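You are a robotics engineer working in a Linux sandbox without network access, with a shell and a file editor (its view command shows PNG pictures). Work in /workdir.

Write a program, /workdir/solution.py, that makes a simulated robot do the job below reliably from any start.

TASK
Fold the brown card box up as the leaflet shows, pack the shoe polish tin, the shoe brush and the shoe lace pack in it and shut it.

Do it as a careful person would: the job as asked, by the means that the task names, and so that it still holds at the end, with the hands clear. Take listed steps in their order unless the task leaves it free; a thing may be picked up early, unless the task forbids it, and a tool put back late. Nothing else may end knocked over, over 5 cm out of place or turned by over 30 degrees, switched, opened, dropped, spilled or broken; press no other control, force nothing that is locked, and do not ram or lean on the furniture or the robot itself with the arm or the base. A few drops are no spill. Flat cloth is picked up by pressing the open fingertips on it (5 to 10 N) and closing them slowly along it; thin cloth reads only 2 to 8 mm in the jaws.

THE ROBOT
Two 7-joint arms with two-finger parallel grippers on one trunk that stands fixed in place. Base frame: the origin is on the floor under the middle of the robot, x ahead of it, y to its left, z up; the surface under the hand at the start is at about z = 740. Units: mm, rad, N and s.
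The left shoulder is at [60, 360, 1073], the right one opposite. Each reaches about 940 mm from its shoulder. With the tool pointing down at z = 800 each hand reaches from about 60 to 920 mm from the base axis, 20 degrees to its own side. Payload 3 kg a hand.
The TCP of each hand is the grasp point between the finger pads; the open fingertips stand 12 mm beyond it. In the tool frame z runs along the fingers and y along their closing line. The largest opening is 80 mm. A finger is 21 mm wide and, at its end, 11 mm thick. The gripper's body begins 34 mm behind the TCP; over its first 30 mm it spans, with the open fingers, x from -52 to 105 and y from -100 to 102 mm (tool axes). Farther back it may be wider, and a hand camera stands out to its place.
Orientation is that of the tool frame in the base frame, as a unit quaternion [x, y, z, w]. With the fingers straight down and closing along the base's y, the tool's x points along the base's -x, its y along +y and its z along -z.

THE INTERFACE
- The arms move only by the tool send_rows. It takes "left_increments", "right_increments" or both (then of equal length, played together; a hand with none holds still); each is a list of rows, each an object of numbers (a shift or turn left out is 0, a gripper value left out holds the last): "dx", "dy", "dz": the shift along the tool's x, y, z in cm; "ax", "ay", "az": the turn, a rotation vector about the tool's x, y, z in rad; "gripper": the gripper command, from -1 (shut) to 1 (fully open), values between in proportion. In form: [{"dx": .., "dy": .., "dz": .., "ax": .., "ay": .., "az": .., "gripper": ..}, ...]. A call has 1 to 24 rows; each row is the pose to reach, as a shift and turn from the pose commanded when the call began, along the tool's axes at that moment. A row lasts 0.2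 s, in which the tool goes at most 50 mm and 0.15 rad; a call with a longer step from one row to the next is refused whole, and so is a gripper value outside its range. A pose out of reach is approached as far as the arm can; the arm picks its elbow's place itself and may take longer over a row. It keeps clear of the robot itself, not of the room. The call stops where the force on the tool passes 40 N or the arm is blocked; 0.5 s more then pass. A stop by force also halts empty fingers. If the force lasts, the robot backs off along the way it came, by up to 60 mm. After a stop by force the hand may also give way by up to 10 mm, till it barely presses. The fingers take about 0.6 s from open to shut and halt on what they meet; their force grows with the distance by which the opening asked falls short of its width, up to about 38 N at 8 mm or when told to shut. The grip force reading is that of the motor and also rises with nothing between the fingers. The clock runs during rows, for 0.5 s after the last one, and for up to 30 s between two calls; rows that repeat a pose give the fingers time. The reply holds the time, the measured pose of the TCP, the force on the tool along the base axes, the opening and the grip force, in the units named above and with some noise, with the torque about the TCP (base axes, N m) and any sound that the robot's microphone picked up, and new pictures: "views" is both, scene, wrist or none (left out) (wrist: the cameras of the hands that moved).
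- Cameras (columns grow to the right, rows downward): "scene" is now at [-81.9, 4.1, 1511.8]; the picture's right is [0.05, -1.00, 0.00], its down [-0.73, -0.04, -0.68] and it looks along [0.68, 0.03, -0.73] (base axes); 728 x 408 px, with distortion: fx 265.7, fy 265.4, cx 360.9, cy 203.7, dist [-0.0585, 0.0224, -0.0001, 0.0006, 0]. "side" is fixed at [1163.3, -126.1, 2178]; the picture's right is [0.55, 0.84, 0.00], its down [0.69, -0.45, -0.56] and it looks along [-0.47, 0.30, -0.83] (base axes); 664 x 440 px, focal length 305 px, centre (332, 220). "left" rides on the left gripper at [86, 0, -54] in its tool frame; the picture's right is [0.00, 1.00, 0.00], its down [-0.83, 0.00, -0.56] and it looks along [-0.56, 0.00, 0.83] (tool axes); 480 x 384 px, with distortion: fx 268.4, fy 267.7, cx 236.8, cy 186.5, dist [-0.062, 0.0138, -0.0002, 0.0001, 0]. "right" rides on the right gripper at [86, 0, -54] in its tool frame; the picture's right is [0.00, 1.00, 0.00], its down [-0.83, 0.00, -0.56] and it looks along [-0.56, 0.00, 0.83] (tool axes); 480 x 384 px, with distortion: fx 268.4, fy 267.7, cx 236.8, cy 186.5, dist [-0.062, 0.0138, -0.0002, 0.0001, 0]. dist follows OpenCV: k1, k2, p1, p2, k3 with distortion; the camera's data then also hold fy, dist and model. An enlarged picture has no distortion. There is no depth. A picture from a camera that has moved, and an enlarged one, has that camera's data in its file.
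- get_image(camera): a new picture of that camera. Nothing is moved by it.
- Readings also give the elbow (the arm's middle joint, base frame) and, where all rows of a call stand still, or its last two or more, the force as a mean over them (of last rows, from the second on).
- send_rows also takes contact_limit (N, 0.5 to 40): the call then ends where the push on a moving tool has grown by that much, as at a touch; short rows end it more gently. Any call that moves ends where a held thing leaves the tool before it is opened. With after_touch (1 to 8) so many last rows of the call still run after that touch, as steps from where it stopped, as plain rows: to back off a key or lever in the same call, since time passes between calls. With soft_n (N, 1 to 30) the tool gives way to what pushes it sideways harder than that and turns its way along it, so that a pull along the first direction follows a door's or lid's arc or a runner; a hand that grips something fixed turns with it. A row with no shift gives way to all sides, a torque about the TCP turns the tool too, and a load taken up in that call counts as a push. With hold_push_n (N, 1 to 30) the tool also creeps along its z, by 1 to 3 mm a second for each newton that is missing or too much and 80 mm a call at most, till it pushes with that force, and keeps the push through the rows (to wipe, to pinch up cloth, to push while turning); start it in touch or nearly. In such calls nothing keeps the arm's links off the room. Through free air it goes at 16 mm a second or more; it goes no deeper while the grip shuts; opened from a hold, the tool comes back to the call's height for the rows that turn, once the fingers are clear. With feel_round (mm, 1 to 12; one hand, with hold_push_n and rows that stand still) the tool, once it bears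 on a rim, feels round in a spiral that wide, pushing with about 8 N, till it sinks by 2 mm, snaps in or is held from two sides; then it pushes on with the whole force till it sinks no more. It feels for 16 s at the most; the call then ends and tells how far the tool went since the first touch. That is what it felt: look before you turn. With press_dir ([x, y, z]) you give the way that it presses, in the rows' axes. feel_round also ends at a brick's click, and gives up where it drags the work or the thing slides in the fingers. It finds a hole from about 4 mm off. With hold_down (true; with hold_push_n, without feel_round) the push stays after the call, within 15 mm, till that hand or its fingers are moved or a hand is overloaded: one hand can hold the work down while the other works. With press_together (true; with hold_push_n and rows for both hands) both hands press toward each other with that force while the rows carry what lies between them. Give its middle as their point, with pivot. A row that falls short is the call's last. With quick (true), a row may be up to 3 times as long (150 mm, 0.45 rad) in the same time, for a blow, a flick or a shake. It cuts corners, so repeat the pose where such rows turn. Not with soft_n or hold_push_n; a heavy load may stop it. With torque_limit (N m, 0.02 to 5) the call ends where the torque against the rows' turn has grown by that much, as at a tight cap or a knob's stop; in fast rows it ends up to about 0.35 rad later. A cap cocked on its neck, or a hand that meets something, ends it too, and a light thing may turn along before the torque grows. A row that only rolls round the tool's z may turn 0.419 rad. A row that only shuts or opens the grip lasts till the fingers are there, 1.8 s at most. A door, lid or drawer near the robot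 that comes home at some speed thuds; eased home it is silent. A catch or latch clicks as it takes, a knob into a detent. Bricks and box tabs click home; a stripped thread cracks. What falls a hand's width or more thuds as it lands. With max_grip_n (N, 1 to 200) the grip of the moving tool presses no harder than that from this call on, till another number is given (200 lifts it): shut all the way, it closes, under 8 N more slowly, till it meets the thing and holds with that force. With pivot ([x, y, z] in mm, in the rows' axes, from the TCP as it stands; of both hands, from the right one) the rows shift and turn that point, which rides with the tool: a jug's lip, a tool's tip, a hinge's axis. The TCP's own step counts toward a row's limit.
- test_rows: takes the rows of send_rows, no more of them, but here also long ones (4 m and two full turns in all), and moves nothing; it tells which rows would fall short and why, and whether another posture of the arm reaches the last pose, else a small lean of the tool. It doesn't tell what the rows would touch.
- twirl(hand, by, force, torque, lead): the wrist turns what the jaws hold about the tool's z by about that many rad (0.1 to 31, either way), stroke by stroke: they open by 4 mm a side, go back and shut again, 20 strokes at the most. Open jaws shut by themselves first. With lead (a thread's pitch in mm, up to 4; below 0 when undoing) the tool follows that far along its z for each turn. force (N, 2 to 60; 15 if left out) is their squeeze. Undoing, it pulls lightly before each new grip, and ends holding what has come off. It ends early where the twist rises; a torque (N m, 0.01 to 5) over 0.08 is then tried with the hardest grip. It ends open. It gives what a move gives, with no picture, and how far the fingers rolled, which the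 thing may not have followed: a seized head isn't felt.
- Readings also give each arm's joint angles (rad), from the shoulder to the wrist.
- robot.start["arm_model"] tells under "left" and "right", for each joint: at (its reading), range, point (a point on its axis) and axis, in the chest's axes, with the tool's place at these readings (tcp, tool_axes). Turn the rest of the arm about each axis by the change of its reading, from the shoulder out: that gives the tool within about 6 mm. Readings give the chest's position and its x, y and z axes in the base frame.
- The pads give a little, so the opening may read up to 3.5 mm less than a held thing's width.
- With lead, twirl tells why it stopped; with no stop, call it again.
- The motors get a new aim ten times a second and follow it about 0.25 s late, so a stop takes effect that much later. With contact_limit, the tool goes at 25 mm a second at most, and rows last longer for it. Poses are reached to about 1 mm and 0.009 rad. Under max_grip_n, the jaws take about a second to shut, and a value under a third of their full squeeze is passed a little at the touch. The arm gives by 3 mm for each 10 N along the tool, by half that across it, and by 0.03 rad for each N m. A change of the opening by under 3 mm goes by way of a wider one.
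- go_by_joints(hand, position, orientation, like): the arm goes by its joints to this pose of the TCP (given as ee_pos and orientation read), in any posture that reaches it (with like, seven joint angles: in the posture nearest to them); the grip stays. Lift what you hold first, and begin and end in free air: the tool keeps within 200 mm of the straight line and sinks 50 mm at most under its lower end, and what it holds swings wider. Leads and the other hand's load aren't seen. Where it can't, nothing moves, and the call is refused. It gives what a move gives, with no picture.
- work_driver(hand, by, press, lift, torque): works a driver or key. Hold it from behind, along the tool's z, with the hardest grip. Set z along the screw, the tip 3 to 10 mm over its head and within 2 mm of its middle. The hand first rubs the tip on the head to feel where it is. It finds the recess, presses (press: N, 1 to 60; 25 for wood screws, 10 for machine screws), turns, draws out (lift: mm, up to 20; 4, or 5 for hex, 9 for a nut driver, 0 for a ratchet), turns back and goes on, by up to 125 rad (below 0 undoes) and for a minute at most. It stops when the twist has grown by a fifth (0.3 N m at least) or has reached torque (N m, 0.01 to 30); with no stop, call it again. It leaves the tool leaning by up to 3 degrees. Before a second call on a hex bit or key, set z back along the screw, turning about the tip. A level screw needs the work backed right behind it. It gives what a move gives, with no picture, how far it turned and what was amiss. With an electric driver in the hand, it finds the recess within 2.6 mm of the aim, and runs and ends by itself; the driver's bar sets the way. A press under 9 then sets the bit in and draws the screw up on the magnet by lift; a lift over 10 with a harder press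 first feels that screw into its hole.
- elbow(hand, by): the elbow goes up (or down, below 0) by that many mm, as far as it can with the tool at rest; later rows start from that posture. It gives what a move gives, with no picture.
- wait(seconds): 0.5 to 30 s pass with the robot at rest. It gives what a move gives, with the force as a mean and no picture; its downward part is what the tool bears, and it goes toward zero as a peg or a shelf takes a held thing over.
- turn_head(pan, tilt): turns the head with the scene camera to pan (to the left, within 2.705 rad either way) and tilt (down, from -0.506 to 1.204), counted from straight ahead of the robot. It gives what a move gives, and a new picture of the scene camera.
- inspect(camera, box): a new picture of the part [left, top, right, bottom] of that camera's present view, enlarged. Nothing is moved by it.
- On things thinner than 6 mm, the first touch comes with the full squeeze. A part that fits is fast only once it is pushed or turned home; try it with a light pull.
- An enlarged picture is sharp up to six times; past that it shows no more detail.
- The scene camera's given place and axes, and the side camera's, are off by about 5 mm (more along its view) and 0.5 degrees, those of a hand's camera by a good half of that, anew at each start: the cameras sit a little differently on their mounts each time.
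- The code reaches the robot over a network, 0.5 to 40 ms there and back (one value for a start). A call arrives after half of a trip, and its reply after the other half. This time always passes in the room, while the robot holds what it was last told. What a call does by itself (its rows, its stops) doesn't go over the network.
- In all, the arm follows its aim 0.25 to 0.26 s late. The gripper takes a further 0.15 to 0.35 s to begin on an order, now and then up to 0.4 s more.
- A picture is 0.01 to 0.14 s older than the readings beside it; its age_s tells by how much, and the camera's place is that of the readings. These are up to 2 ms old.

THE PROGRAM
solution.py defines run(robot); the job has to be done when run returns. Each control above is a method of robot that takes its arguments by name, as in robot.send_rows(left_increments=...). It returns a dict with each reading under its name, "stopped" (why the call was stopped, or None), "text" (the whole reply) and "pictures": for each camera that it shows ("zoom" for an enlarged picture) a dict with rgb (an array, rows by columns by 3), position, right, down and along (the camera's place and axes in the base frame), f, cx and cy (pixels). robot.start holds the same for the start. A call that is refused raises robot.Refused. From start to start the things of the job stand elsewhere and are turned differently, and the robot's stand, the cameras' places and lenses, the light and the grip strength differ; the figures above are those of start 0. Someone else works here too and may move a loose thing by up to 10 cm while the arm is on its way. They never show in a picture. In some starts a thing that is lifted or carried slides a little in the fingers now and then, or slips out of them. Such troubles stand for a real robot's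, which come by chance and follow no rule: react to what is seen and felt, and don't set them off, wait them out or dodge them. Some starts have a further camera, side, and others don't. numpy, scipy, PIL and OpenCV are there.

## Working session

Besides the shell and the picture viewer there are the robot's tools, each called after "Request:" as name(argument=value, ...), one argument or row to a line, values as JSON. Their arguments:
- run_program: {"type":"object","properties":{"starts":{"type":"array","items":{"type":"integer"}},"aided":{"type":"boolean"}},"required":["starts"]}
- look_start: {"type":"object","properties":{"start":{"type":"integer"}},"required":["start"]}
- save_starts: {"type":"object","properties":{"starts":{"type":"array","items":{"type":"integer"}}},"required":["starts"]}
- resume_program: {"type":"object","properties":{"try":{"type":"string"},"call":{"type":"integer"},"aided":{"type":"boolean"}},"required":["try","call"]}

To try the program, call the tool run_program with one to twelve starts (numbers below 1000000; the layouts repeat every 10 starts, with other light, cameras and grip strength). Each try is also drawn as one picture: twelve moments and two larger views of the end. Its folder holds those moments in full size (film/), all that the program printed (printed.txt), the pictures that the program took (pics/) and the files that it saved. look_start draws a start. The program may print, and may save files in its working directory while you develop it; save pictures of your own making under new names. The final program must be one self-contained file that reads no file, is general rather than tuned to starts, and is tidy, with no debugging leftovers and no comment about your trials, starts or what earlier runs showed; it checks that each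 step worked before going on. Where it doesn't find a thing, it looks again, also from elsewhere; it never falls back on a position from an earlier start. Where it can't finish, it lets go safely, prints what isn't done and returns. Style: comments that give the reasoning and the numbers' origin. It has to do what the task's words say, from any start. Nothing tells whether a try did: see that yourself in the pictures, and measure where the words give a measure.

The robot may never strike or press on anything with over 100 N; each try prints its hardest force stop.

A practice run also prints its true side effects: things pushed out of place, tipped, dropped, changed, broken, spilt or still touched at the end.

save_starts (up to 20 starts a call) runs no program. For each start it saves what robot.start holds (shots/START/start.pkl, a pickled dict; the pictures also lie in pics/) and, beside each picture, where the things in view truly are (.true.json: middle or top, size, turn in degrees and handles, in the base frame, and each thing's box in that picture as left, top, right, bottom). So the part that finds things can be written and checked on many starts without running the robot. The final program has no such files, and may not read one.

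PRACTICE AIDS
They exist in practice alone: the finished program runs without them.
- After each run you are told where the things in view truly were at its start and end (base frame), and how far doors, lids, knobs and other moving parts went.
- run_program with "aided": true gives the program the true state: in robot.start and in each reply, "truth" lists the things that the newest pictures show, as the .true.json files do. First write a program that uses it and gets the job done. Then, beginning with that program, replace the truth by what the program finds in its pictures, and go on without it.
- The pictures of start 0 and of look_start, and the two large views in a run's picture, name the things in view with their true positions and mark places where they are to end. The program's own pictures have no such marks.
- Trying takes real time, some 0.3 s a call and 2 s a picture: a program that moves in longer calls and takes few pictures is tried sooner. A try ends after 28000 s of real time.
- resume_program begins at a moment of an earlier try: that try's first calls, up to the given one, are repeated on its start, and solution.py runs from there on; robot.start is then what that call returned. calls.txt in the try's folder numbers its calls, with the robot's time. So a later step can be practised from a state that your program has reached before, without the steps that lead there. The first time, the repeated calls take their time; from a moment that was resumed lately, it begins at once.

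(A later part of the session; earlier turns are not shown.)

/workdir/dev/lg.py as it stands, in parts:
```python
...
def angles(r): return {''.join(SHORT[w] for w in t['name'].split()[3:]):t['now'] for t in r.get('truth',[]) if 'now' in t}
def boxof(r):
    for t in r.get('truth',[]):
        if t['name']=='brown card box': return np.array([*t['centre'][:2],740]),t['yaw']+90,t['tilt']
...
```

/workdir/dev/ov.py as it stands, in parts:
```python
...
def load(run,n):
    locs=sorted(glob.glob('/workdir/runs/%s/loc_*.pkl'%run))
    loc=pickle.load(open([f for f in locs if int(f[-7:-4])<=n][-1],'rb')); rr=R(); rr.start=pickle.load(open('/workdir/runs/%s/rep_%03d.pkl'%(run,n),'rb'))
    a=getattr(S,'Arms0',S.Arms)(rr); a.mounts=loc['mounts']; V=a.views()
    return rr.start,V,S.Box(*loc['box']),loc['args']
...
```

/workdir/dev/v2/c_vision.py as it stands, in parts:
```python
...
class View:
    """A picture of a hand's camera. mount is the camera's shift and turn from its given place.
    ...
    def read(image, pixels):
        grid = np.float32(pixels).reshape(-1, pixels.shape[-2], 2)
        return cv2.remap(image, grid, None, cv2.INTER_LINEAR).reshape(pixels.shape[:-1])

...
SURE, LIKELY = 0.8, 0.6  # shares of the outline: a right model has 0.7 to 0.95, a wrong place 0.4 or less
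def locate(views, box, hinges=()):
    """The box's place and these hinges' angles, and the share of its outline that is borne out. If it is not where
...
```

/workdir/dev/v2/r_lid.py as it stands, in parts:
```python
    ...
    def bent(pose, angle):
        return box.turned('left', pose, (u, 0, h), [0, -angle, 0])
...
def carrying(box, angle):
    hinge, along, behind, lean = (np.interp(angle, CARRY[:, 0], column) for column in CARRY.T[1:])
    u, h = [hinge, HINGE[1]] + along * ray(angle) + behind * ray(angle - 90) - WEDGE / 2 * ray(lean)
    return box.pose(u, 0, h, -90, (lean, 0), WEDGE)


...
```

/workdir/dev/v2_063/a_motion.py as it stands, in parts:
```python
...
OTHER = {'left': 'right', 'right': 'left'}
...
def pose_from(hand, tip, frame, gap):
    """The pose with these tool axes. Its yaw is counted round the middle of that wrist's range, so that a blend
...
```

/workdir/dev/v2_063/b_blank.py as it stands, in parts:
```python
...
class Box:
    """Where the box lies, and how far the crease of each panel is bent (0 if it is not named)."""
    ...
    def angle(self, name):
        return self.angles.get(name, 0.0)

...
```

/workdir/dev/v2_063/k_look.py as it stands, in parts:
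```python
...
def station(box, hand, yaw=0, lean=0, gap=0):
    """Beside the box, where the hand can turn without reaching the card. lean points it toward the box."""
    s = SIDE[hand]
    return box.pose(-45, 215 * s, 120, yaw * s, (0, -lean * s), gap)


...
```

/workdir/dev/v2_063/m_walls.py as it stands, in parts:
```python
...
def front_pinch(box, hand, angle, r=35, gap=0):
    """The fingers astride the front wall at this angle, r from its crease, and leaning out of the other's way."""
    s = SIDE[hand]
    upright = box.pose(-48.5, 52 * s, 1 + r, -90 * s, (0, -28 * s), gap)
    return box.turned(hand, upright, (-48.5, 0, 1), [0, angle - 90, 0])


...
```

```bash
cd /workdir && for d in 067_start107 067_start117 066_start100 066_start101 066_start104 066_start107; do echo $d $(ls runs/$d/pics | grep png | tail -5) $(tail -1 runs/$d/calls.txt); done; head -5 runs/066_start107/calls.txt; cat runs/066_start107/pics/299_right.json | head -c 600; awk '{printf "%d:%.1f%s ", $1, $2-p, ($4=="send_rows"?"":"w"); p=$2} END {print ""}' runs/066_start107/calls.txt | tr ' ' '\n' | sed -n '124,146p' | tr '\n' ' '
python3 -c "
import cv2,numpy as np,glob
def crop(f,x,y): return cv2.resize(cv2.imread(f)[y:y+150,x:x+200],None,fx=3,fy=3,interpolation=cv2.INTER_CUBIC)
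a=sorted(glob.glob('runs/067_start107/pics/*_right.png'));print(a[-7:])
cv2.imwrite('/tmp/a.png',np.hstack([crop('runs/066_start107/pics/277_right.png',280,100),crop(a[-5],280,100),cv2.resize(cv2.imread('runs/066_start107/pics/308_right.png')[20:260,30:350],(600,450))]))
"
```

```text
067_start107 276_right.png 293_right.png 295_right.png 298_right.png 309_right.png 265 624.3 s send_rows
067_start117 274_right.png 292_right.png 294_right.png 296_right.png 308_right.png 264 623.8 s send_rows
066_start100 274_right.png 291_right.png 294_right.png 296_right.png 307_right.png 263 628.0 s send_rows
066_start101 277_right.png 294_right.png 296_right.png 299_right.png 310_right.png 266 629.1 s send_rows
066_start104 276_right.png 294_right.png 296_right.png 298_right.png 310_right.png 266 633.5 s send_rows
066_start107 277_right.png 294_right.png 296_right.png 299_right.png 308_right.png 266 634.7 s send_rows
1 5.3 s send_rows
2 8.7 s send_rows
3 16.6 s send_rows
4 18.2 s send_rows
5 19.3 s send_rows
{"position": [673.7, -199.2, 950.3], "right": [0.9945, 0.0106, -0.1049], "down": [-0.0619, -0.747, -0.6619], "along": [-0.0854, 0.6647, -0.7422], "f": 268.4, "cx": 236.8, "cy": 186.5, "fy": 267.7, "dist": [-0.062, 0.0138, -0.0002, 0.0001, 0], "model": "radial", "age_s": 0.031}124:2.7 125:2.0 126:3.2 127:0.7 128:2.0 129:2.1 130:0.9 131:2.3 132:3.1 133:3.1 134:2.9 135:2.7 136:2.5 137:2.1 138:1.9 139:1.1 140:1.5 141:3.9 142:7.6 143:1.3 144:1.3 145:3.5 146:1.4 ['runs/067_start107/pics/260_right.png', 'runs/067_start107/pics/261_right.png', 'runs/067_start107/pics/276_right.png', 'runs/067_start107/pics/293_right.png', 'runs/067_start107/pics/295_right.png', 'runs/067_start107/pics/298_right.png', 'runs/067_start107/pics/309_right.png']
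```

View /tmp/a.png

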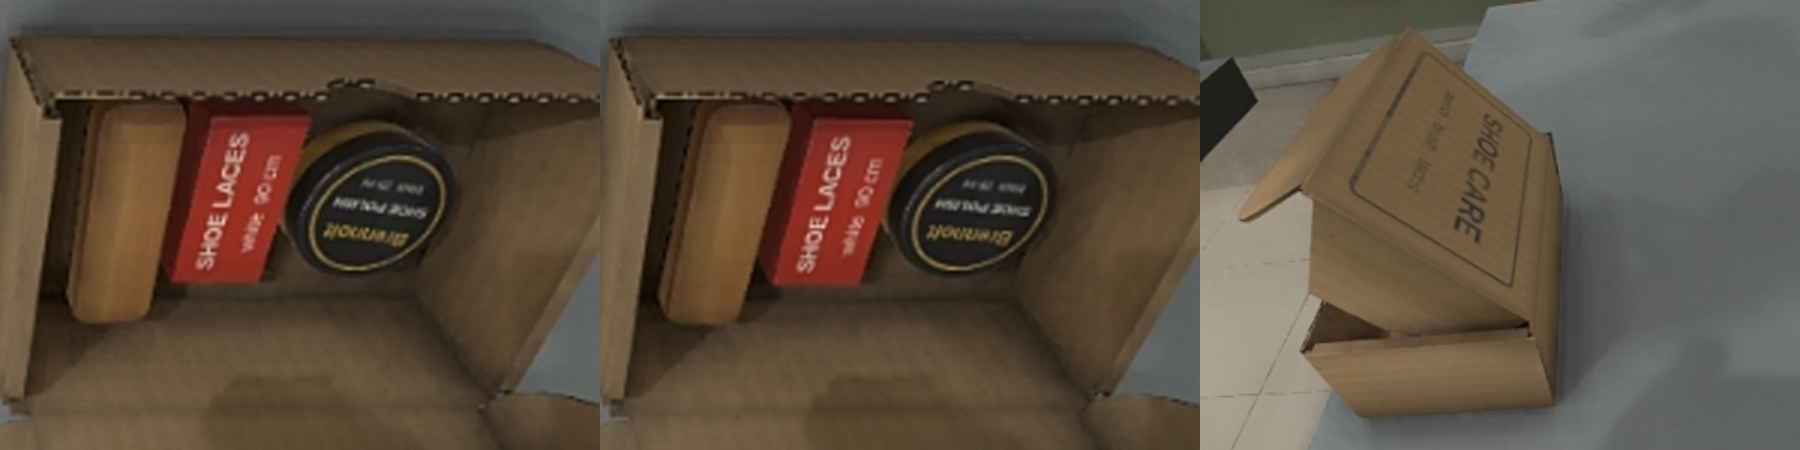

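```bash
cd /workdir && grep -n "^def \|^class \|^[A-Z_]* *=" dev/v2/b_blank.py dev/v2/c_vision.py dev/v2/k_look.py; sed -n '/^class View/,/^def /p' dev/v2/c_vision.py | head -60; sed -n '/^def locate/,/^def /p' dev/v2/c_vision.py; sed -n '/^def station/,/^def /p' dev/v2/k_look.py
```

```text
dev/v2/b_blank.py:5:CARD = 2.0  # the card's thickness
dev/v2/b_blank.py:8:def mirrored(half):
dev/v2/b_blank.py:12:def strip(u0, u1, v0, v1):
dev/v2/b_blank.py:16:def blank_panels():
dev/v2/b_blank.py:38:PANELS = blank_panels()
dev/v2/b_blank.py:41:class Box:
dev/v2/c_vision.py:5:def hand_blocks(gap, whole):
dev/v2/c_vision.py:15:def ground(x0, x1, y0, y1, step, height):
dev/v2/c_vision.py:21:class View:
dev/v2/c_vision.py:84:def blank_samples():
dev/v2/c_vision.py:108:def carried(panels, numbers, points):
dev/v2/c_vision.py:113:def first_hit(panels, eye, points):
dev/v2/c_vision.py:127:def edges(view, box):
dev/v2/c_vision.py:155:def contrast(view, found, offsets):
dev/v2/c_vision.py:167:def matched(view, found, reach):
dev/v2/c_vision.py:179:def refine(views, box, reaches, hinges=(), mounts=()):
dev/v2/c_vision.py:216:def search(views, box, shift, swing):
dev/v2/c_vision.py:237:def swung(views, box, hinge):
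dev/v2/c_vision.py:260:def locate(views, box, hinges=()):
dev/v2/c_vision.py:274:def table_edge(views):
dev/v2/c_vision.py:299:SHAPES = {'lace pack': (Shape(60, 30, 1, 0, 18), Shape(60, 18, 1, 0, 30)),
dev/v2/c_vision.py:304:def on_table(height):
dev/v2/c_vision.py:309:def spot_tin(view, box):
dev/v2/c_vision.py:326:def coloured(view, box, name):
dev/v2/c_vision.py:339:def spot(view, box, name):
dev/v2/k_look.py:5:def station(box, hand, yaw=0, lean=0, gap=0):
dev/v2/k_look.py:11:def look(arms, box, angles=None, hinges=(), hands=SIDE, seen=()):
dev/v2/k_look.py:30:def way_out(arms, hand):
dev/v2/k_look.py:37:def withdraw(arms, box, hands=SIDE):
dev/v2/k_look.py:46:def achieve(arms, box, act, angles, least, hinges=(), hands=SIDE, prepare=None):
dev/v2/k_look.py:62:OVERHANG = 74.0  # the edge lies this far before the base's middle: half of the front wall stands over it
dev/v2/k_look.py:65:def survey(arms):
dev/v2/k_look.py:92:def drag(arms, box, goal):
class View:
    """A picture of a hand's camera. mount is the camera's shift and turn from its given place.

    Colours are logarithms of ratios, less the table's, which makes them free of the light and the colour cast:
    warmth is red to blue (card reads about 0.5, the table 0), redness red to green. free is 0 where a hand is.
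    """

    def __init__(self, picture, hand, mount, poses):
        self.mount = mount
        self.given_place = np.array(picture['position'], float)
        self.given_frame = np.column_stack([picture[axis] for axis in ('right', 'down', 'along')])
        self.focal = np.array([picture['f'], picture.get('fy', picture['f'])], float)
        self.centre = np.array([picture['cx'], picture['cy']], float)
        self.dist = np.array(picture.get('dist', np.zeros(5)), float)
        colour = np.log(cv2.GaussianBlur(np.float32(picture['rgb']), (0, 0), 0.7) + 6)
        free = np.ones(colour.shape[:2], np.uint8)
        for name, pose in poses.items():
            for corners in hand_blocks(pose.gap, name != hand):
                grid = np.stack(np.meshgrid(*np.linspace(*corners, 7).T), -1).reshape(-1, 3)
                seen = self.local(pose.tip + grid @ axes(pose).T)
                seen = seen[seen[:, 2] > 0.4 * np.linalg.norm(seen, axis=1)]
                if len(seen) > 2:
                    cv2.fillConvexPoly(free, cv2.convexHull(np.int32(self.lens(seen))), 0)
        self.free = np.float32(cv2.erode(free, np.ones((7, 7), np.uint8), borderValue=0))
        warmth = colour[..., 0] - colour[..., 2]
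        self.warmth, self.redness, self.light = (image - self.of_table(image, warmth) for image in
                                                 (warmth, colour[..., 0] - colour[..., 1], colour.mean(axis=2)))

    @property
    def position(self):
        return self.given_place + self.given_frame @ self.mount[:3]

    def local(self, points):
        return (points - self.position) @ (self.given_frame @ turn(self.mount[3:]))

    def lens(self, seen):
        """OpenCV's lens model, bounded so that points far out of view cannot fold back into the picture."""
        flat = seen[..., :2] / np.maximum(seen[..., 2:], 1e-3)
        x, y = flat[..., 0], flat[..., 1]
        r2 = np.minimum(x * x + y * y, 2.0)
        k1, k2, p1, p2, k3 = self.dist
        skew = np.stack([2 * p1 * x * y + p2 * (r2 + 2 * x * x), p1 * (r2 + 2 * y * y) + 2 * p2 * x * y], -1)
        bent = flat * (1 + r2 * (k1 + r2 * (k2 + r2 * k3)))[..., None] + np.clip(skew, -0.01, 0.01)
        return np.clip(bent * self.focal + self.centre, -5000, 5000)

    def pixels(self, points):
        return self.lens(self.local(points))

    @staticmethod
    def read(image, pixels):
        grid = np.float32(pixels).reshape(-1, pixels.shape[-2], 2)
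        return cv2.remap(image, grid, None, cv2.INTER_LINEAR).reshape(pixels.shape[:-1])

    def of_table(self, image, warmth):
        """The table's value in an image: of all that lies in front of the robot, the table is the bluest."""
        pixels = self.pixels(ground(520, 880, -450, 450, 12, 0))
        seen = self.read(self.free, pixels) > 0.9
        if seen.sum() < 30:
            return float(np.median(image))
        warmth = self.read(warmth, pixels)[seen]
def locate(views, box, hinges=()):
    """The box's place and these hinges' angles, and the share of its outline that is borne out. If it is not where
    it was, it is sought within the 10 cm that someone may have moved it, and a quarter more."""
    fits = []
    for moved in (False, True):
        found, _ = refine(views, search(views, box, 126, 28) if moved else box, (12, 8, 5))
        for hinge in hinges:
            found = swung(views, found, hinge)
        fits.append(refine(views, found, (5, 3, 2.5), hinges))
        if fits[-1][1] > SURE:
            break
    return max(fits, key=lambda fit: fit[1])


def table_edge(views):
def station(box, hand, yaw=0, lean=0, gap=0):
    """Beside the box, where the hand can turn without reaching the card. lean points it toward the box."""
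    s = SIDE[hand]
    return box.pose(-45, 215 * s, 120, yaw * s, (0, -lean * s), gap)


def look(arms, box, angles=None, hinges=(), hands=SIDE, seen=()):
```

```bash
cd /workdir && cat > /tmp/t7.py <<'EOF'
import sys,json,glob,pickle; sys.path.insert(0,'/workdir/dev')
import numpy as np,cv2
exec(''.join(open(f).read() for f in sorted(glob.glob('/workdir/dev/v2/[a-x]_*.py'))))
print(SURE,LIKELY)
def view(f,box,holder):
    p=json.load(open(f+'.json')); p['rgb']=cv2.imread(f+'.png')[:,:,::-1]
    C=np.column_stack([p[a] for a in('right','down','along')]); M=np.array([[0,1,0],[-.83,0,-.56],[-.56,0,.83]]).T
    U,_,Vt=np.linalg.svd(C@M.T); R=U@Vt; tcp=np.array(p['position'])-R@[86,0,-54]
    h=OTHER[holder]
    return View(p,h,np.zeros(6),{h:pose_from(h,tcp+12*R[:,2],R,0),holder:front_pinch(box,holder,86)})
A={'front':86,'back':83,'right outer':90,'right top':90,'right inner':90}
for e in('left front','left back','right front','right back'): A[e+' ear']=89
box=Box([593,-2,740.],1,A)
o,t,i='left outer','left top','left inner'
for n in(210,244,280):
    V=[view('/workdir/runs/066_start102/pics/%d_left'%n,box,'right')]
    for a,H in((54,[o,i]),(54,[o,t,i]),(90,[o]),(90,[o,i]),(90,[])):
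        f,s=locate(V,box.bent({o:a,t:a,i:a}),H); print(n,a,len(H),'%.2f'%s,f.origin[:2].round(),[round(f.angle(x)) for x in(o,t,i)])
EOF
python3 /tmp/t7.py; grep -l "roll_in:" runs/06*/dev.txt
```

```text
0.8 0.6
210 54 2 0.83 [593.  -3.] [85, 54, 80]
210 54 3 0.83 [593.  -3.] [85, 84, 69]
210 90 1 0.76 [593.  -3.] [91, 90, 90]
210 90 2 0.78 [593.  -3.] [91, 90, 96]
210 90 0 0.77 [593.  -3.] [90, 90, 90]
244 54 2 0.88 [594.  -3.] [85, 54, 81]
244 54 3 0.87 [594.  -3.] [85, 84, 69]
244 90 1 0.84 [594.  -3.] [90, 90, 90]
244 90 2 0.84 [594.  -3.] [90, 90, 96]
244 90 0 0.83 [594.  -3.] [90, 90, 90]
280 54 2 0.86 [593.  -4.] [85, 54, 81]
280 54 3 0.87 [593.  -4.] [85, 78, 75]
280 90 1 0.78 [594.  -3.] [90, 90, 90]
280 90 2 0.80 [594.  -3.] [90, 90, 96]
280 90 0 0.80 [594.  -3.] [90, 90, 90]
runs/062_start10/dev.txt
runs/062_start12/dev.txt
runs/062_start14/dev.txt
runs/062_start15/dev.txt
runs/062_start17/dev.txt
runs/062_start18/dev.txt
runs/062_start19/dev.txt
runs/063_start10/dev.txt
runs/063_start17/dev.txt
runs/063_start18/dev.txt
runs/063_start20/dev.txt
runs/063_start21/dev.txt
runs/063_start22/dev.txt
runs/063_start23/dev.txt
runs/063_start24/dev.txt
runs/064_start25/dev.txt
runs/064_start26/dev.txt
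runs/064_start27/dev.txt
runs/064_start28/dev.txt
runs/067_start102/dev.txt
runs/067_start107/dev.txt
runs/067_start112/dev.txt
runs/067_start117/dev.txt
```

```bash
cd /workdir && grep "side_look\|check_flaps" runs/067_start1*/dev.txt | cut -c1-150; cat > /tmp/t8.py <<'EOF'
import sys,json,glob,pickle; sys.path.insert(0,'/workdir/dev')
import numpy as np,cv2
exec(''.join(open(f).read() for f in sorted(glob.glob('/workdir/dev/v2/[a-x]_*.py'))))
L=pickle.load(open('/workdir/runs/067_start107/loc_254.pkl','rb')); print(L['mounts'],L['box'][:2])
def view(f,other):
    p=json.load(open(f+'.json')); p['rgb']=cv2.imread(f+'.png')[:,:,::-1]
    C=np.column_stack([p[a] for a in('right','down','along')]); M=np.array([[0,1,0],[-.83,0,-.56],[-.56,0,.83]]).T
    U,_,Vt=np.linalg.svd(C@M.T); R=U@Vt; tcp=np.array(p['position'])-R@[86,0,-54]
    me=pose_from('right',tcp+12*R[:,2],R,80); print('  hand',me.tip.round(1),round(me.yaw,1))
    return View(p,'right',L['mounts']['right'],{'right':me,'left':other})
box=Box(*L['box'])
for run,ns in(('066_start107',(296,299,308)),('067_start107',(295,298,309))):
  for n,ang,th,H in zip(ns,({'back':84,'lid':0,'tuck':100},{'back':91,'lid':25,'tuck':116},{'back':88,'lid':45,'tuck':72} if run<'067' else {'back':90,'lid':90,'tuck':88}),(84,115,0),((),(),('lid','tuck'))):
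    V=[view('/workdir/runs/%s/pics/%d_right'%(run,n),carrying(box,th) if th else station(box,'left'))]
    f,s=locate(V,box.bent(ang),H); print(run,n,'%.2f'%s,f.origin[:2].round(1),round(f.yaw,1),[round(f.angle(x)) for x in('back','lid','tuck')])
cv2.imwrite('/tmp/a.png',np.hstack([cv2.resize(cv2.imread('/workdir/runs/'+f)[0:260,20:320],None,fx=2,fy=2,interpolation=cv2.INTER_CUBIC) for f in('066_start107/pics/299_right.png','067_start107/pics/298_right.png')]))
EOF
python3 /tmp/t8.py
```

```text
runs/067_start102/dev.txt:[259] t619 ['side_look:2', 'recentred:3'] 0.1s box [595.7  -1.3] y-2.8 q0.82 err [ 0.7 -0.3] 0.2 fW=86(?) bW=84(84) tuck=100
runs/067_start102/dev.txt:[259] t619 ['check_flaps:7', 'shut_lid:5'] 4.5s box [595.2  -0.3] y-3.1 q0.80 err [0.2 0.7] -0.1 fW=86(?) bW=84(84) tuck=101
runs/067_start102/dev.txt:[261] t628 ['side_look:2', 'recentred:3'] 0.5s box [595.3  -1.8] y-2.9 q0.77 err [0.3 0.2] 0.1 fW=86(86) bW=91(87) Lid=25(30
runs/067_start102/dev.txt:[272] t649 ['side_look:2', 'is_shut:4'] 0.8s box [596.2  -2.2] y0.3 q0.85 err [ 0.2 -0.2] 0.3 fW=86(?) bW=90(?) Lid=87(?) tu
runs/067_start107/dev.txt:[252] t595 ['side_look:2', 'recentred:3'] 1.1s box [590.   11.3] y-2.6 q0.80 err [-1.  -0.7] -0.6 fW=86(?) bW=84(83) tuck=10
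runs/067_start107/dev.txt:[252] t595 ['check_flaps:7', 'shut_lid:5'] 2.9s box [590.5  11.6] y-2.2 q0.82 err [-0.5 -0.4] -0.2 fW=86(?) bW=84(83) tuck=1
runs/067_start107/dev.txt:[254] t603 ['side_look:2', 'recentred:3'] 0.9s box [590.   11.1] y-2.5 q0.79 err [-1.   0.1] -0.5 fW=86(86) bW=91(88) Lid=25
runs/067_start107/dev.txt:[265] t624 ['side_look:2', 'is_shut:4'] 0.8s box [589.1  11.5] y-0.1 q0.88 err [-0.9 -0.5] 0.1 fW=86(?) bW=90(?) Lid=87(?) t
runs/067_start112/dev.txt:[264] t621 ['side_look:2', 'recentred:3'] 1.0s box [598.6   4.8] y-0.8 q0.78 err [-0.4 -0.2] 0.2 fW=86(?) bW=85(84) tuck=100
runs/067_start112/dev.txt:[264] t621 ['check_flaps:7', 'shut_lid:5'] 2.6s box [598.3   5.3] y-1.0 q0.82 err [-0.7  0.3] 0.0 fW=86(?) bW=85(84) tuck=10
runs/067_start112/dev.txt:[266] t629 ['side_look:2', 'recentred:3'] 0.2s box [592.8   2.3] y3.0 q0.82 err [-0.2  0.3] 0.0 fW=86(86) bW=91(92) Lid=25(1
runs/067_start112/dev.txt:[279] t655 ['side_look:2', 'is_shut:4'] 0.9s box [593.9   6.1] y3.2 q0.83 err [-1.1  0.1] 0.1 fW=86(?) bW=90(?) Lid=87(?) tu
runs/067_start117/dev.txt:[251] t596 ['side_look:2', 'recentred:3'] 0.2s box [599.7  15.9] y-3.0 q0.83 err [-0.3 -0.1] 0.0 fW=86(?) bW=84(84) tuck=100
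runs/067_start117/dev.txt:[251] t596 ['check_flaps:7', 'shut_lid:5'] 3.2s box [599.7  16.7] y-2.9 q0.84 err [-0.3  0.7] 0.1 fW=86(?) bW=84(84) tuck=10
runs/067_start117/dev.txt:[253] t603 ['side_look:2', 'recentred:3'] 0.2s box [599.6  15.5] y-2.9 q0.81 err [-0.4  0.5] 0.1 fW=86(86) bW=91(88) Lid=25(
runs/067_start117/dev.txt:[264] t624 ['side_look:2', 'is_shut:4'] 0.8s box [601.3  15. ] y0.6 q0.85 err [-0.7 -0. ] -0.3 fW=86(?) bW=90(?) Lid=87(?) t
{'left': array([ 1.37799663, -1.83442012, -1.44953757, -0.06059528, -0.35413534,
        0.1917889 ]), 'right': array([ 3.1943331 ,  0.76770743,  3.70821066, -0.1338605 ,  0.07290777,
        0.46915845])} (array([589.96481823,   8.29711712, 740.        ]), 0.3416329888617157)
  hand [ 663.1 -157.   850.8] -94.1
066_start107 296 0.77 [590.7  12.1] -2.9 [84, 0, 100]
  hand [ 662.8 -156.5  851.2] -94.1
066_start107 299 0.77 [585.2  10.2] 0.2 [91, 25, 116]
  hand [ 657.1 -157.3  850.9] -94.1
066_start107 308 0.80 [581.    8.2] 0.8 [88, 44, 69]
  hand [ 662.6 -156.5  851.6] -94.2
067_start107 295 0.80 [590.   11.3] -2.5 [84, 0, 100]
  hand [ 661.5 -156.4  851.5] -94.2
067_start107 298 0.79 [590.   11.1] -2.5 [91, 25, 116]
  hand [ 662.  -156.4  851.3] -94.2
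067_start107 309 0.87 [589.2  11.5] -0.1 [90, 87, 52]
```

View /tmp/a.png

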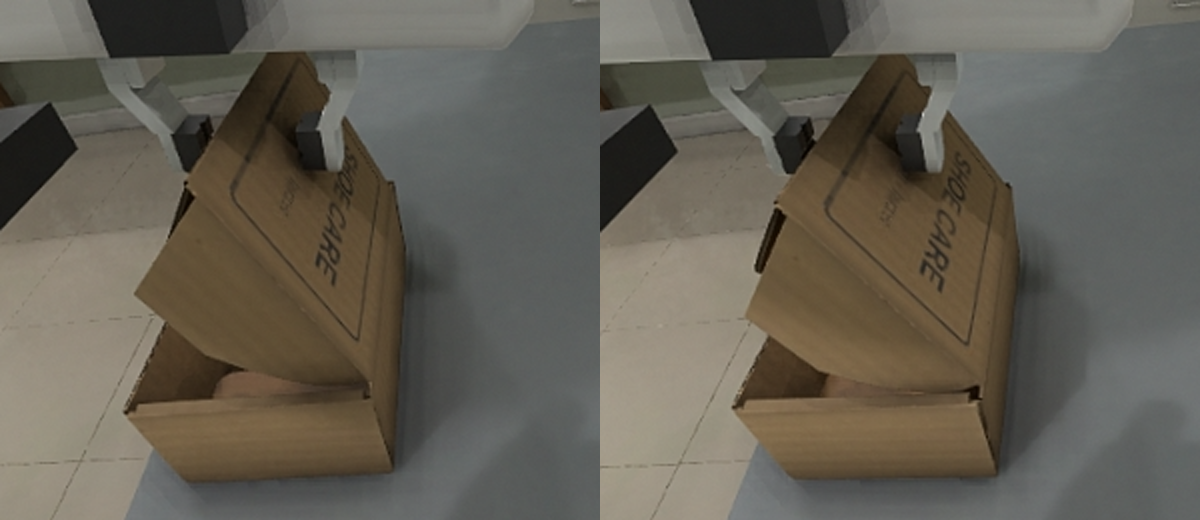

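```bash
cd /workdir && cat > dev/lid.py <<'EOF'
"""usage: lid.py RUN [first function] : the lid's calls"""
import sys; sys.path.insert(0,'/workdir/dev')
from lg import *
L=load(sys.argv[1]); p=0; on=False; b=None
for n,name,c,kw,r in L:
    A=angles(r); b=boxof(r) or b; dt=r['time_s']-p; p=r['time_s']
    on=on or any(x.startswith(sys.argv[2] if len(sys.argv)>2 else 'carry_lid') for x in c)
    if not on or 'left_ee_pos' not in r: continue
    tip=np.array(r['left_ee_pos'])+12*Rot.from_quat(r['left_orientation']).as_matrix()[:,2]
    loc=Rot.from_euler('z',b[1],degrees=True).inv().apply(tip-b[0])
    print(n,'%.1f'%dt,c[0],'L%.0f,%.0f,%.0f'%tuple(loc),'F%.0f,%.0f,%.0f'%tuple(r['left_contact_force']),'g%.0f'%r['left_finger_gap'],'box%.0f,%.0f y%.0f t%.0f'%(*b[0][:2],b[1],b[2]),' '.join('%s=%.0f'%(k,A[k]) for k in ('bW','Lid','tuck','LLidw','RLidw') if k in A),(r['stopped'] or '')[:50])
EOF
python3 dev/lid.py 067_start112 fold_tuck; python3 dev/lid.py 067_start107 fold_tuck | head -14
```

```text
254 4.5 fold_tuck:7 L66,2,160 F0,-0,3 g1 box589,-2 y2 t2 bW=84 Lid=-3 tuck=43 LLidw=87 RLidw=156 
255 1.6 fold_tuck:8 L61,1,159 F-0,-0,-0 g20 box594,-2 y4 t0 bW=84 Lid=-0 tuck=31 LLidw=87 RLidw=152 
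256 2.0 fold_tuck:9 L91,1,203 F0,1,1 g60 box594,-1 y4 t0 bW=84 Lid=-0 tuck=31 LLidw=87 RLidw=152 
257 3.2 fold_tuck:10 L68,0,141 F0,1,2 g60 box594,6 y-2 t3 bW=84 Lid=-1 tuck=103 LLidw=87 RLidw=150 
258 1.3 fold_tuck:11 L52,1,142 F0,-0,1 g38 box598,4 y0 t0 bW=84 Lid=-0 tuck=103 LLidw=87 RLidw=148 
259 1.1 leave_wing:2 L53,0,142 F1,-1,2 g38 box597,5 y-1 t0 bW=84 Lid=-1 tuck=103 LLidw=87 RLidw=91 
260 1.5 leave_wing:3 L53,0,142 F-1,1,2 g38 box597,5 y-1 t0 bW=84 Lid=-1 tuck=103 LLidw=87 RLidw=90 
261 5.3 check_flaps:4 L52,0,142 F1,0,2 g38 box598,5 y-1 t0 bW=84 Lid=0 tuck=102 LLidw=87 RLidw=90 
262 0.8 check_flaps:4 L52,0,142 F-0,0,2 g38 box598,5 y-1 t0 bW=84 Lid=0 tuck=102 LLidw=87 RLidw=90 
263 4.7 check_flaps:5 L51,-0,142 F-1,-0,2 g38 box599,5 y-1 t0 bW=84 Lid=0 tuck=102 LLidw=87 RLidw=90 
264 1.3 side_look:2 L51,0,142 F-1,-0,1 g38 box599,5 y-1 t0 bW=84 Lid=0 tuck=102 LLidw=87 RLidw=90 
265 7.5 carry_lid:3 L11,-2,111 F-1,0,1 g37 box593,2 y3 t0 bW=92 Lid=18 tuck=123 LLidw=87 RLidw=90 
266 1.1 side_look:2 L11,-1,111 F-0,0,1 g37 box593,2 y3 t0 bW=92 Lid=18 tuck=124 LLidw=87 RLidw=90 
267 2.7 carry_lid:3 L-15,-1,77 F-0,-0,2 g37 box593,3 y3 t0 bW=92 Lid=54 tuck=125 LLidw=88 RLidw=90 
268 1.1 carry_lid:3 L-19,-2,67 F-1,1,1 g37 box593,2 y3 t0 bW=92 Lid=65 tuck=123 LLidw=88 RLidw=90 
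269 1.3 carry_lid:3 L-25,-2,64 F-0,-1,5 g39 box592,2 y2 t0 bW=92 Lid=75 tuck=111 LLidw=88 RLidw=90 
270 1.3 carry_lid:3 L-28,-5,64 F-0,-1,-0 g37 box595,6 y3 t0 bW=89 Lid=83 tuck=94 LLidw=89 RLidw=90 stopped in row 3 (left hand): the force on the too
271 2.0 press_lid:3 L-28,-6,62 F-0,0,1 g37 box595,6 y3 t0 bW=89 Lid=85 tuck=93 LLidw=89 RLidw=90 
272 1.9 press_lid:3 L-29,-7,60 F-0,-1,1 g37 box596,7 y3 t0 bW=89 Lid=87 tuck=92 LLidw=89 RLidw=90 
273 1.9 press_lid:3 L-29,-7,58 F-0,0,1 g36 box596,7 y3 t0 bW=89 Lid=89 tuck=90 LLidw=89 RLidw=90 
274 2.6 press_lid:3 L-30,-6,55 F1,0,2 g37 box595,6 y3 t0 bW=89 Lid=92 tuck=87 LLidw=89 RLidw=90 
275 4.6 press_lid:6 L-30,-6,55 F-0,-1,2 g37 box595,6 y3 t0 bW=90 Lid=93 tuck=87 LLidw=89 RLidw=90 
276 2.5 press_lid:7 L-29,-7,95 F-0,-0,-0 g36 box595,6 y3 t0 bW=90 Lid=93 tuck=87 LLidw=89 RLidw=90 
277 0.9 press_lid:8 L-30,-8,154 F-0,-1,-1 g36 box595,6 y3 t0 Lid=93 tuck=87 LLidw=89 RLidw=90 
278 1.8 is_shut:3 L-23,208,147 F-0,-0,-1 g0 box595,6 y3 t0 LLidw=89 RLidw=90 
279 1.1 side_look:2 L-23,207,147 F0,-0,0 g0 box595,6 y3 t0 LLidw=89 RLidw=90 
242 3.9 fold_tuck:7 L56,-0,160 F-1,1,0 g1 box591,9 y1 t0 bW=84 Lid=0 tuck=38 LLidw=85 RLidw=152 
243 1.1 fold_tuck:8 L56,1,160 F-0,0,-0 g20 box591,9 y0 t0 bW=84 Lid=0 tuck=30 LLidw=85 RLidw=152 
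244 2.1 fold_tuck:9 L86,-0,204 F1,0,-0 g60 box591,9 y0 t0 bW=84 Lid=-0 tuck=30 LLidw=85 RLidw=152 
245 3.1 fold_tuck:10 L68,1,142 F0,0,1 g60 box586,13 y-4 t5 bW=83 Lid=-0 tuck=102 LLidw=85 RLidw=152 
246 1.3 fold_tuck:11 L53,0,144 F0,-0,3 g38 box590,11 y-2 t2 bW=83 Lid=0 tuck=100 LLidw=85 RLidw=152 
247 1.6 leave_wing:2 L52,-0,143 F-2,-1,1 g38 box590,12 y-3 t0 bW=83 Lid=-1 tuck=100 LLidw=85 RLidw=86 
248 1.5 leave_wing:3 L52,-1,144 F1,1,2 g38 box590,12 y-2 t0 bW=83 Lid=-1 tuck=100 LLidw=85 RLidw=86 
249 5.3 check_flaps:4 L51,-0,143 F-0,1,2 g38 box591,12 y-3 t0 bW=83 Lid=-0 tuck=100 LLidw=85 RLidw=86 
250 0.8 check_flaps:4 L51,-0,143 F0,2,2 g38 box591,12 y-3 t0 bW=83 Lid=-0 tuck=100 LLidw=85 RLidw=86 
251 4.9 check_flaps:5 L52,-1,143 F-1,0,1 g38 box591,12 y-2 t0 bW=83 Lid=0 tuck=100 LLidw=85 RLidw=86 
252 1.3 side_look:2 L51,-1,143 F-1,-0,2 g38 box591,12 y-2 t0 bW=83 Lid=0 tuck=100 LLidw=85 RLidw=86 
253 7.4 carry_lid:3 L3,-2,111 F0,-0,1 g37 box591,11 y-2 t0 bW=88 Lid=31 tuck=112 LLidw=85 RLidw=86 
254 1.1 side_look:2 L3,-2,111 F-0,0,1 g37 box591,11 y-2 t0 bW=88 Lid=30 tuck=112 LLidw=85 RLidw=86 
255 3.1 carry_lid:3 L-18,-3,79 F0,1,0 g38 box592,12 y-1 t0 bW=88 Lid=59 tuck=116 LLidw=88 RLidw=88 
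```

```bash
cd /workdir && sed -n '/^def swung/,/^def locate/p' dev/v2/c_vision.py; sed -n '/^class Box/,$p' dev/v2/b_blank.py; python3 - <<'EOF'
import sys; sys.path.insert(0,'/workdir/dev')
from lg import *
for n,name,c,kw,r in load('067_start102'):
    if r.get('heard'): print(n,repr(r['heard']),[l for l in r['text'].split('\n') if 'heard' in l])
EOF
cp -r dev/v2 dev/v2_066
```

```text
def swung(views, box, hinge):
    """The box with this hinge at the angle, of all that it can have, whose edges the views bear out best."""
    names = {hinge}
    for name, (parent, _, _, _) in PANELS.items():
        if parent in names:
            names.add(name)
    moving = [number for number, name in enumerate(PANELS) if name in names]

    def score(angle):
        total = -0.03 * abs(angle - box.angle(hinge))
        for view in views:
            found = edges(view, box.bent({hinge: angle}))
            found = Edges(*(part[np.isin(found.panel, moving)] for part in found))
            if len(found.panel):
                total += np.sum(np.minimum(contrast(view, found, np.arange(-1.5, 1.6, 0.5)).max(axis=1), 2) - 1)
        return total
    # An ear that is nearly flat would take the edge of the side flap beside it for its own.
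    return box.bent({hinge: max(np.arange(24 if 'ear' in hinge else 0, box.angle(hinge) + 31, 3.0), key=score)})


SURE, LIKELY = 0.8, 0.6  # shares of the outline: a right model has 0.7 to 0.95, a wrong place 0.4 or less


def locate(views, box, hinges=()):
class Box:
    """Where the box lies, and how far the crease of each panel is bent (0 if it is not named)."""

    def __init__(self, origin, yaw, angles=None):
        self.origin, self.yaw, self.angles = np.array(origin, float), float(yaw), angles or {}
        self.frame = turn([0, 0, yaw])

    def angle(self, name):
        return self.angles.get(name, 0.0)

    def bent(self, angles):
        return Box(self.origin, self.yaw, {**self.angles, **angles})

    def point(self, u, v, h=0.0):
        return self.origin + self.frame @ [u, v, h]

    def local(self, place):
        return (place[:2] - self.origin[:2]) @ self.frame[:2, :2]

    def holds(self, place):
        """Whether this place lies between the folded walls."""
        return bool(np.all(np.abs(self.local(place)) < [47, 76]))

    def pose(self, u, v, h, yaw=0.0, lean=(0.0, 0.0), gap=0.0):
        return Pose(self.point(u, v, h), self.yaw + yaw, self.frame[:2, :2] @ np.array(lean, float), gap)

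    def aside(self, pose, by):
        return shifted(pose, by * self.frame[:, 1])

    def turned(self, hand, pose, pivot, degrees):
        """The pose turned about a place on the box by a rotation vector in the box's axes."""
        spin, pivot = turn(self.frame @ degrees), self.point(*pivot)
        return pose_from(hand, pivot + spin @ (pose.tip - pivot), spin @ axes(pose), pose.gap)

    def panels(self):
        """The turns and shifts that take each panel's middle plane from the flat blank to its place in the room."""
        placed = {'base': (self.frame, self.point(0, 0, CARD / 2))}
        for name, (parent, point, axis, _) in PANELS.items():
            if parent:
                spin, shift = placed[parent]
                fold, point = turn(self.angle(name) * np.array([*axis, 0.0])), np.array([*point, 0.0])
                placed[name] = (spin @ fold, shift + spin @ (point - fold @ point))
        return [np.array(part) for part in zip(*placed.values())]
140 'click' ['heard: click']
168 'click' ['heard: click']
```

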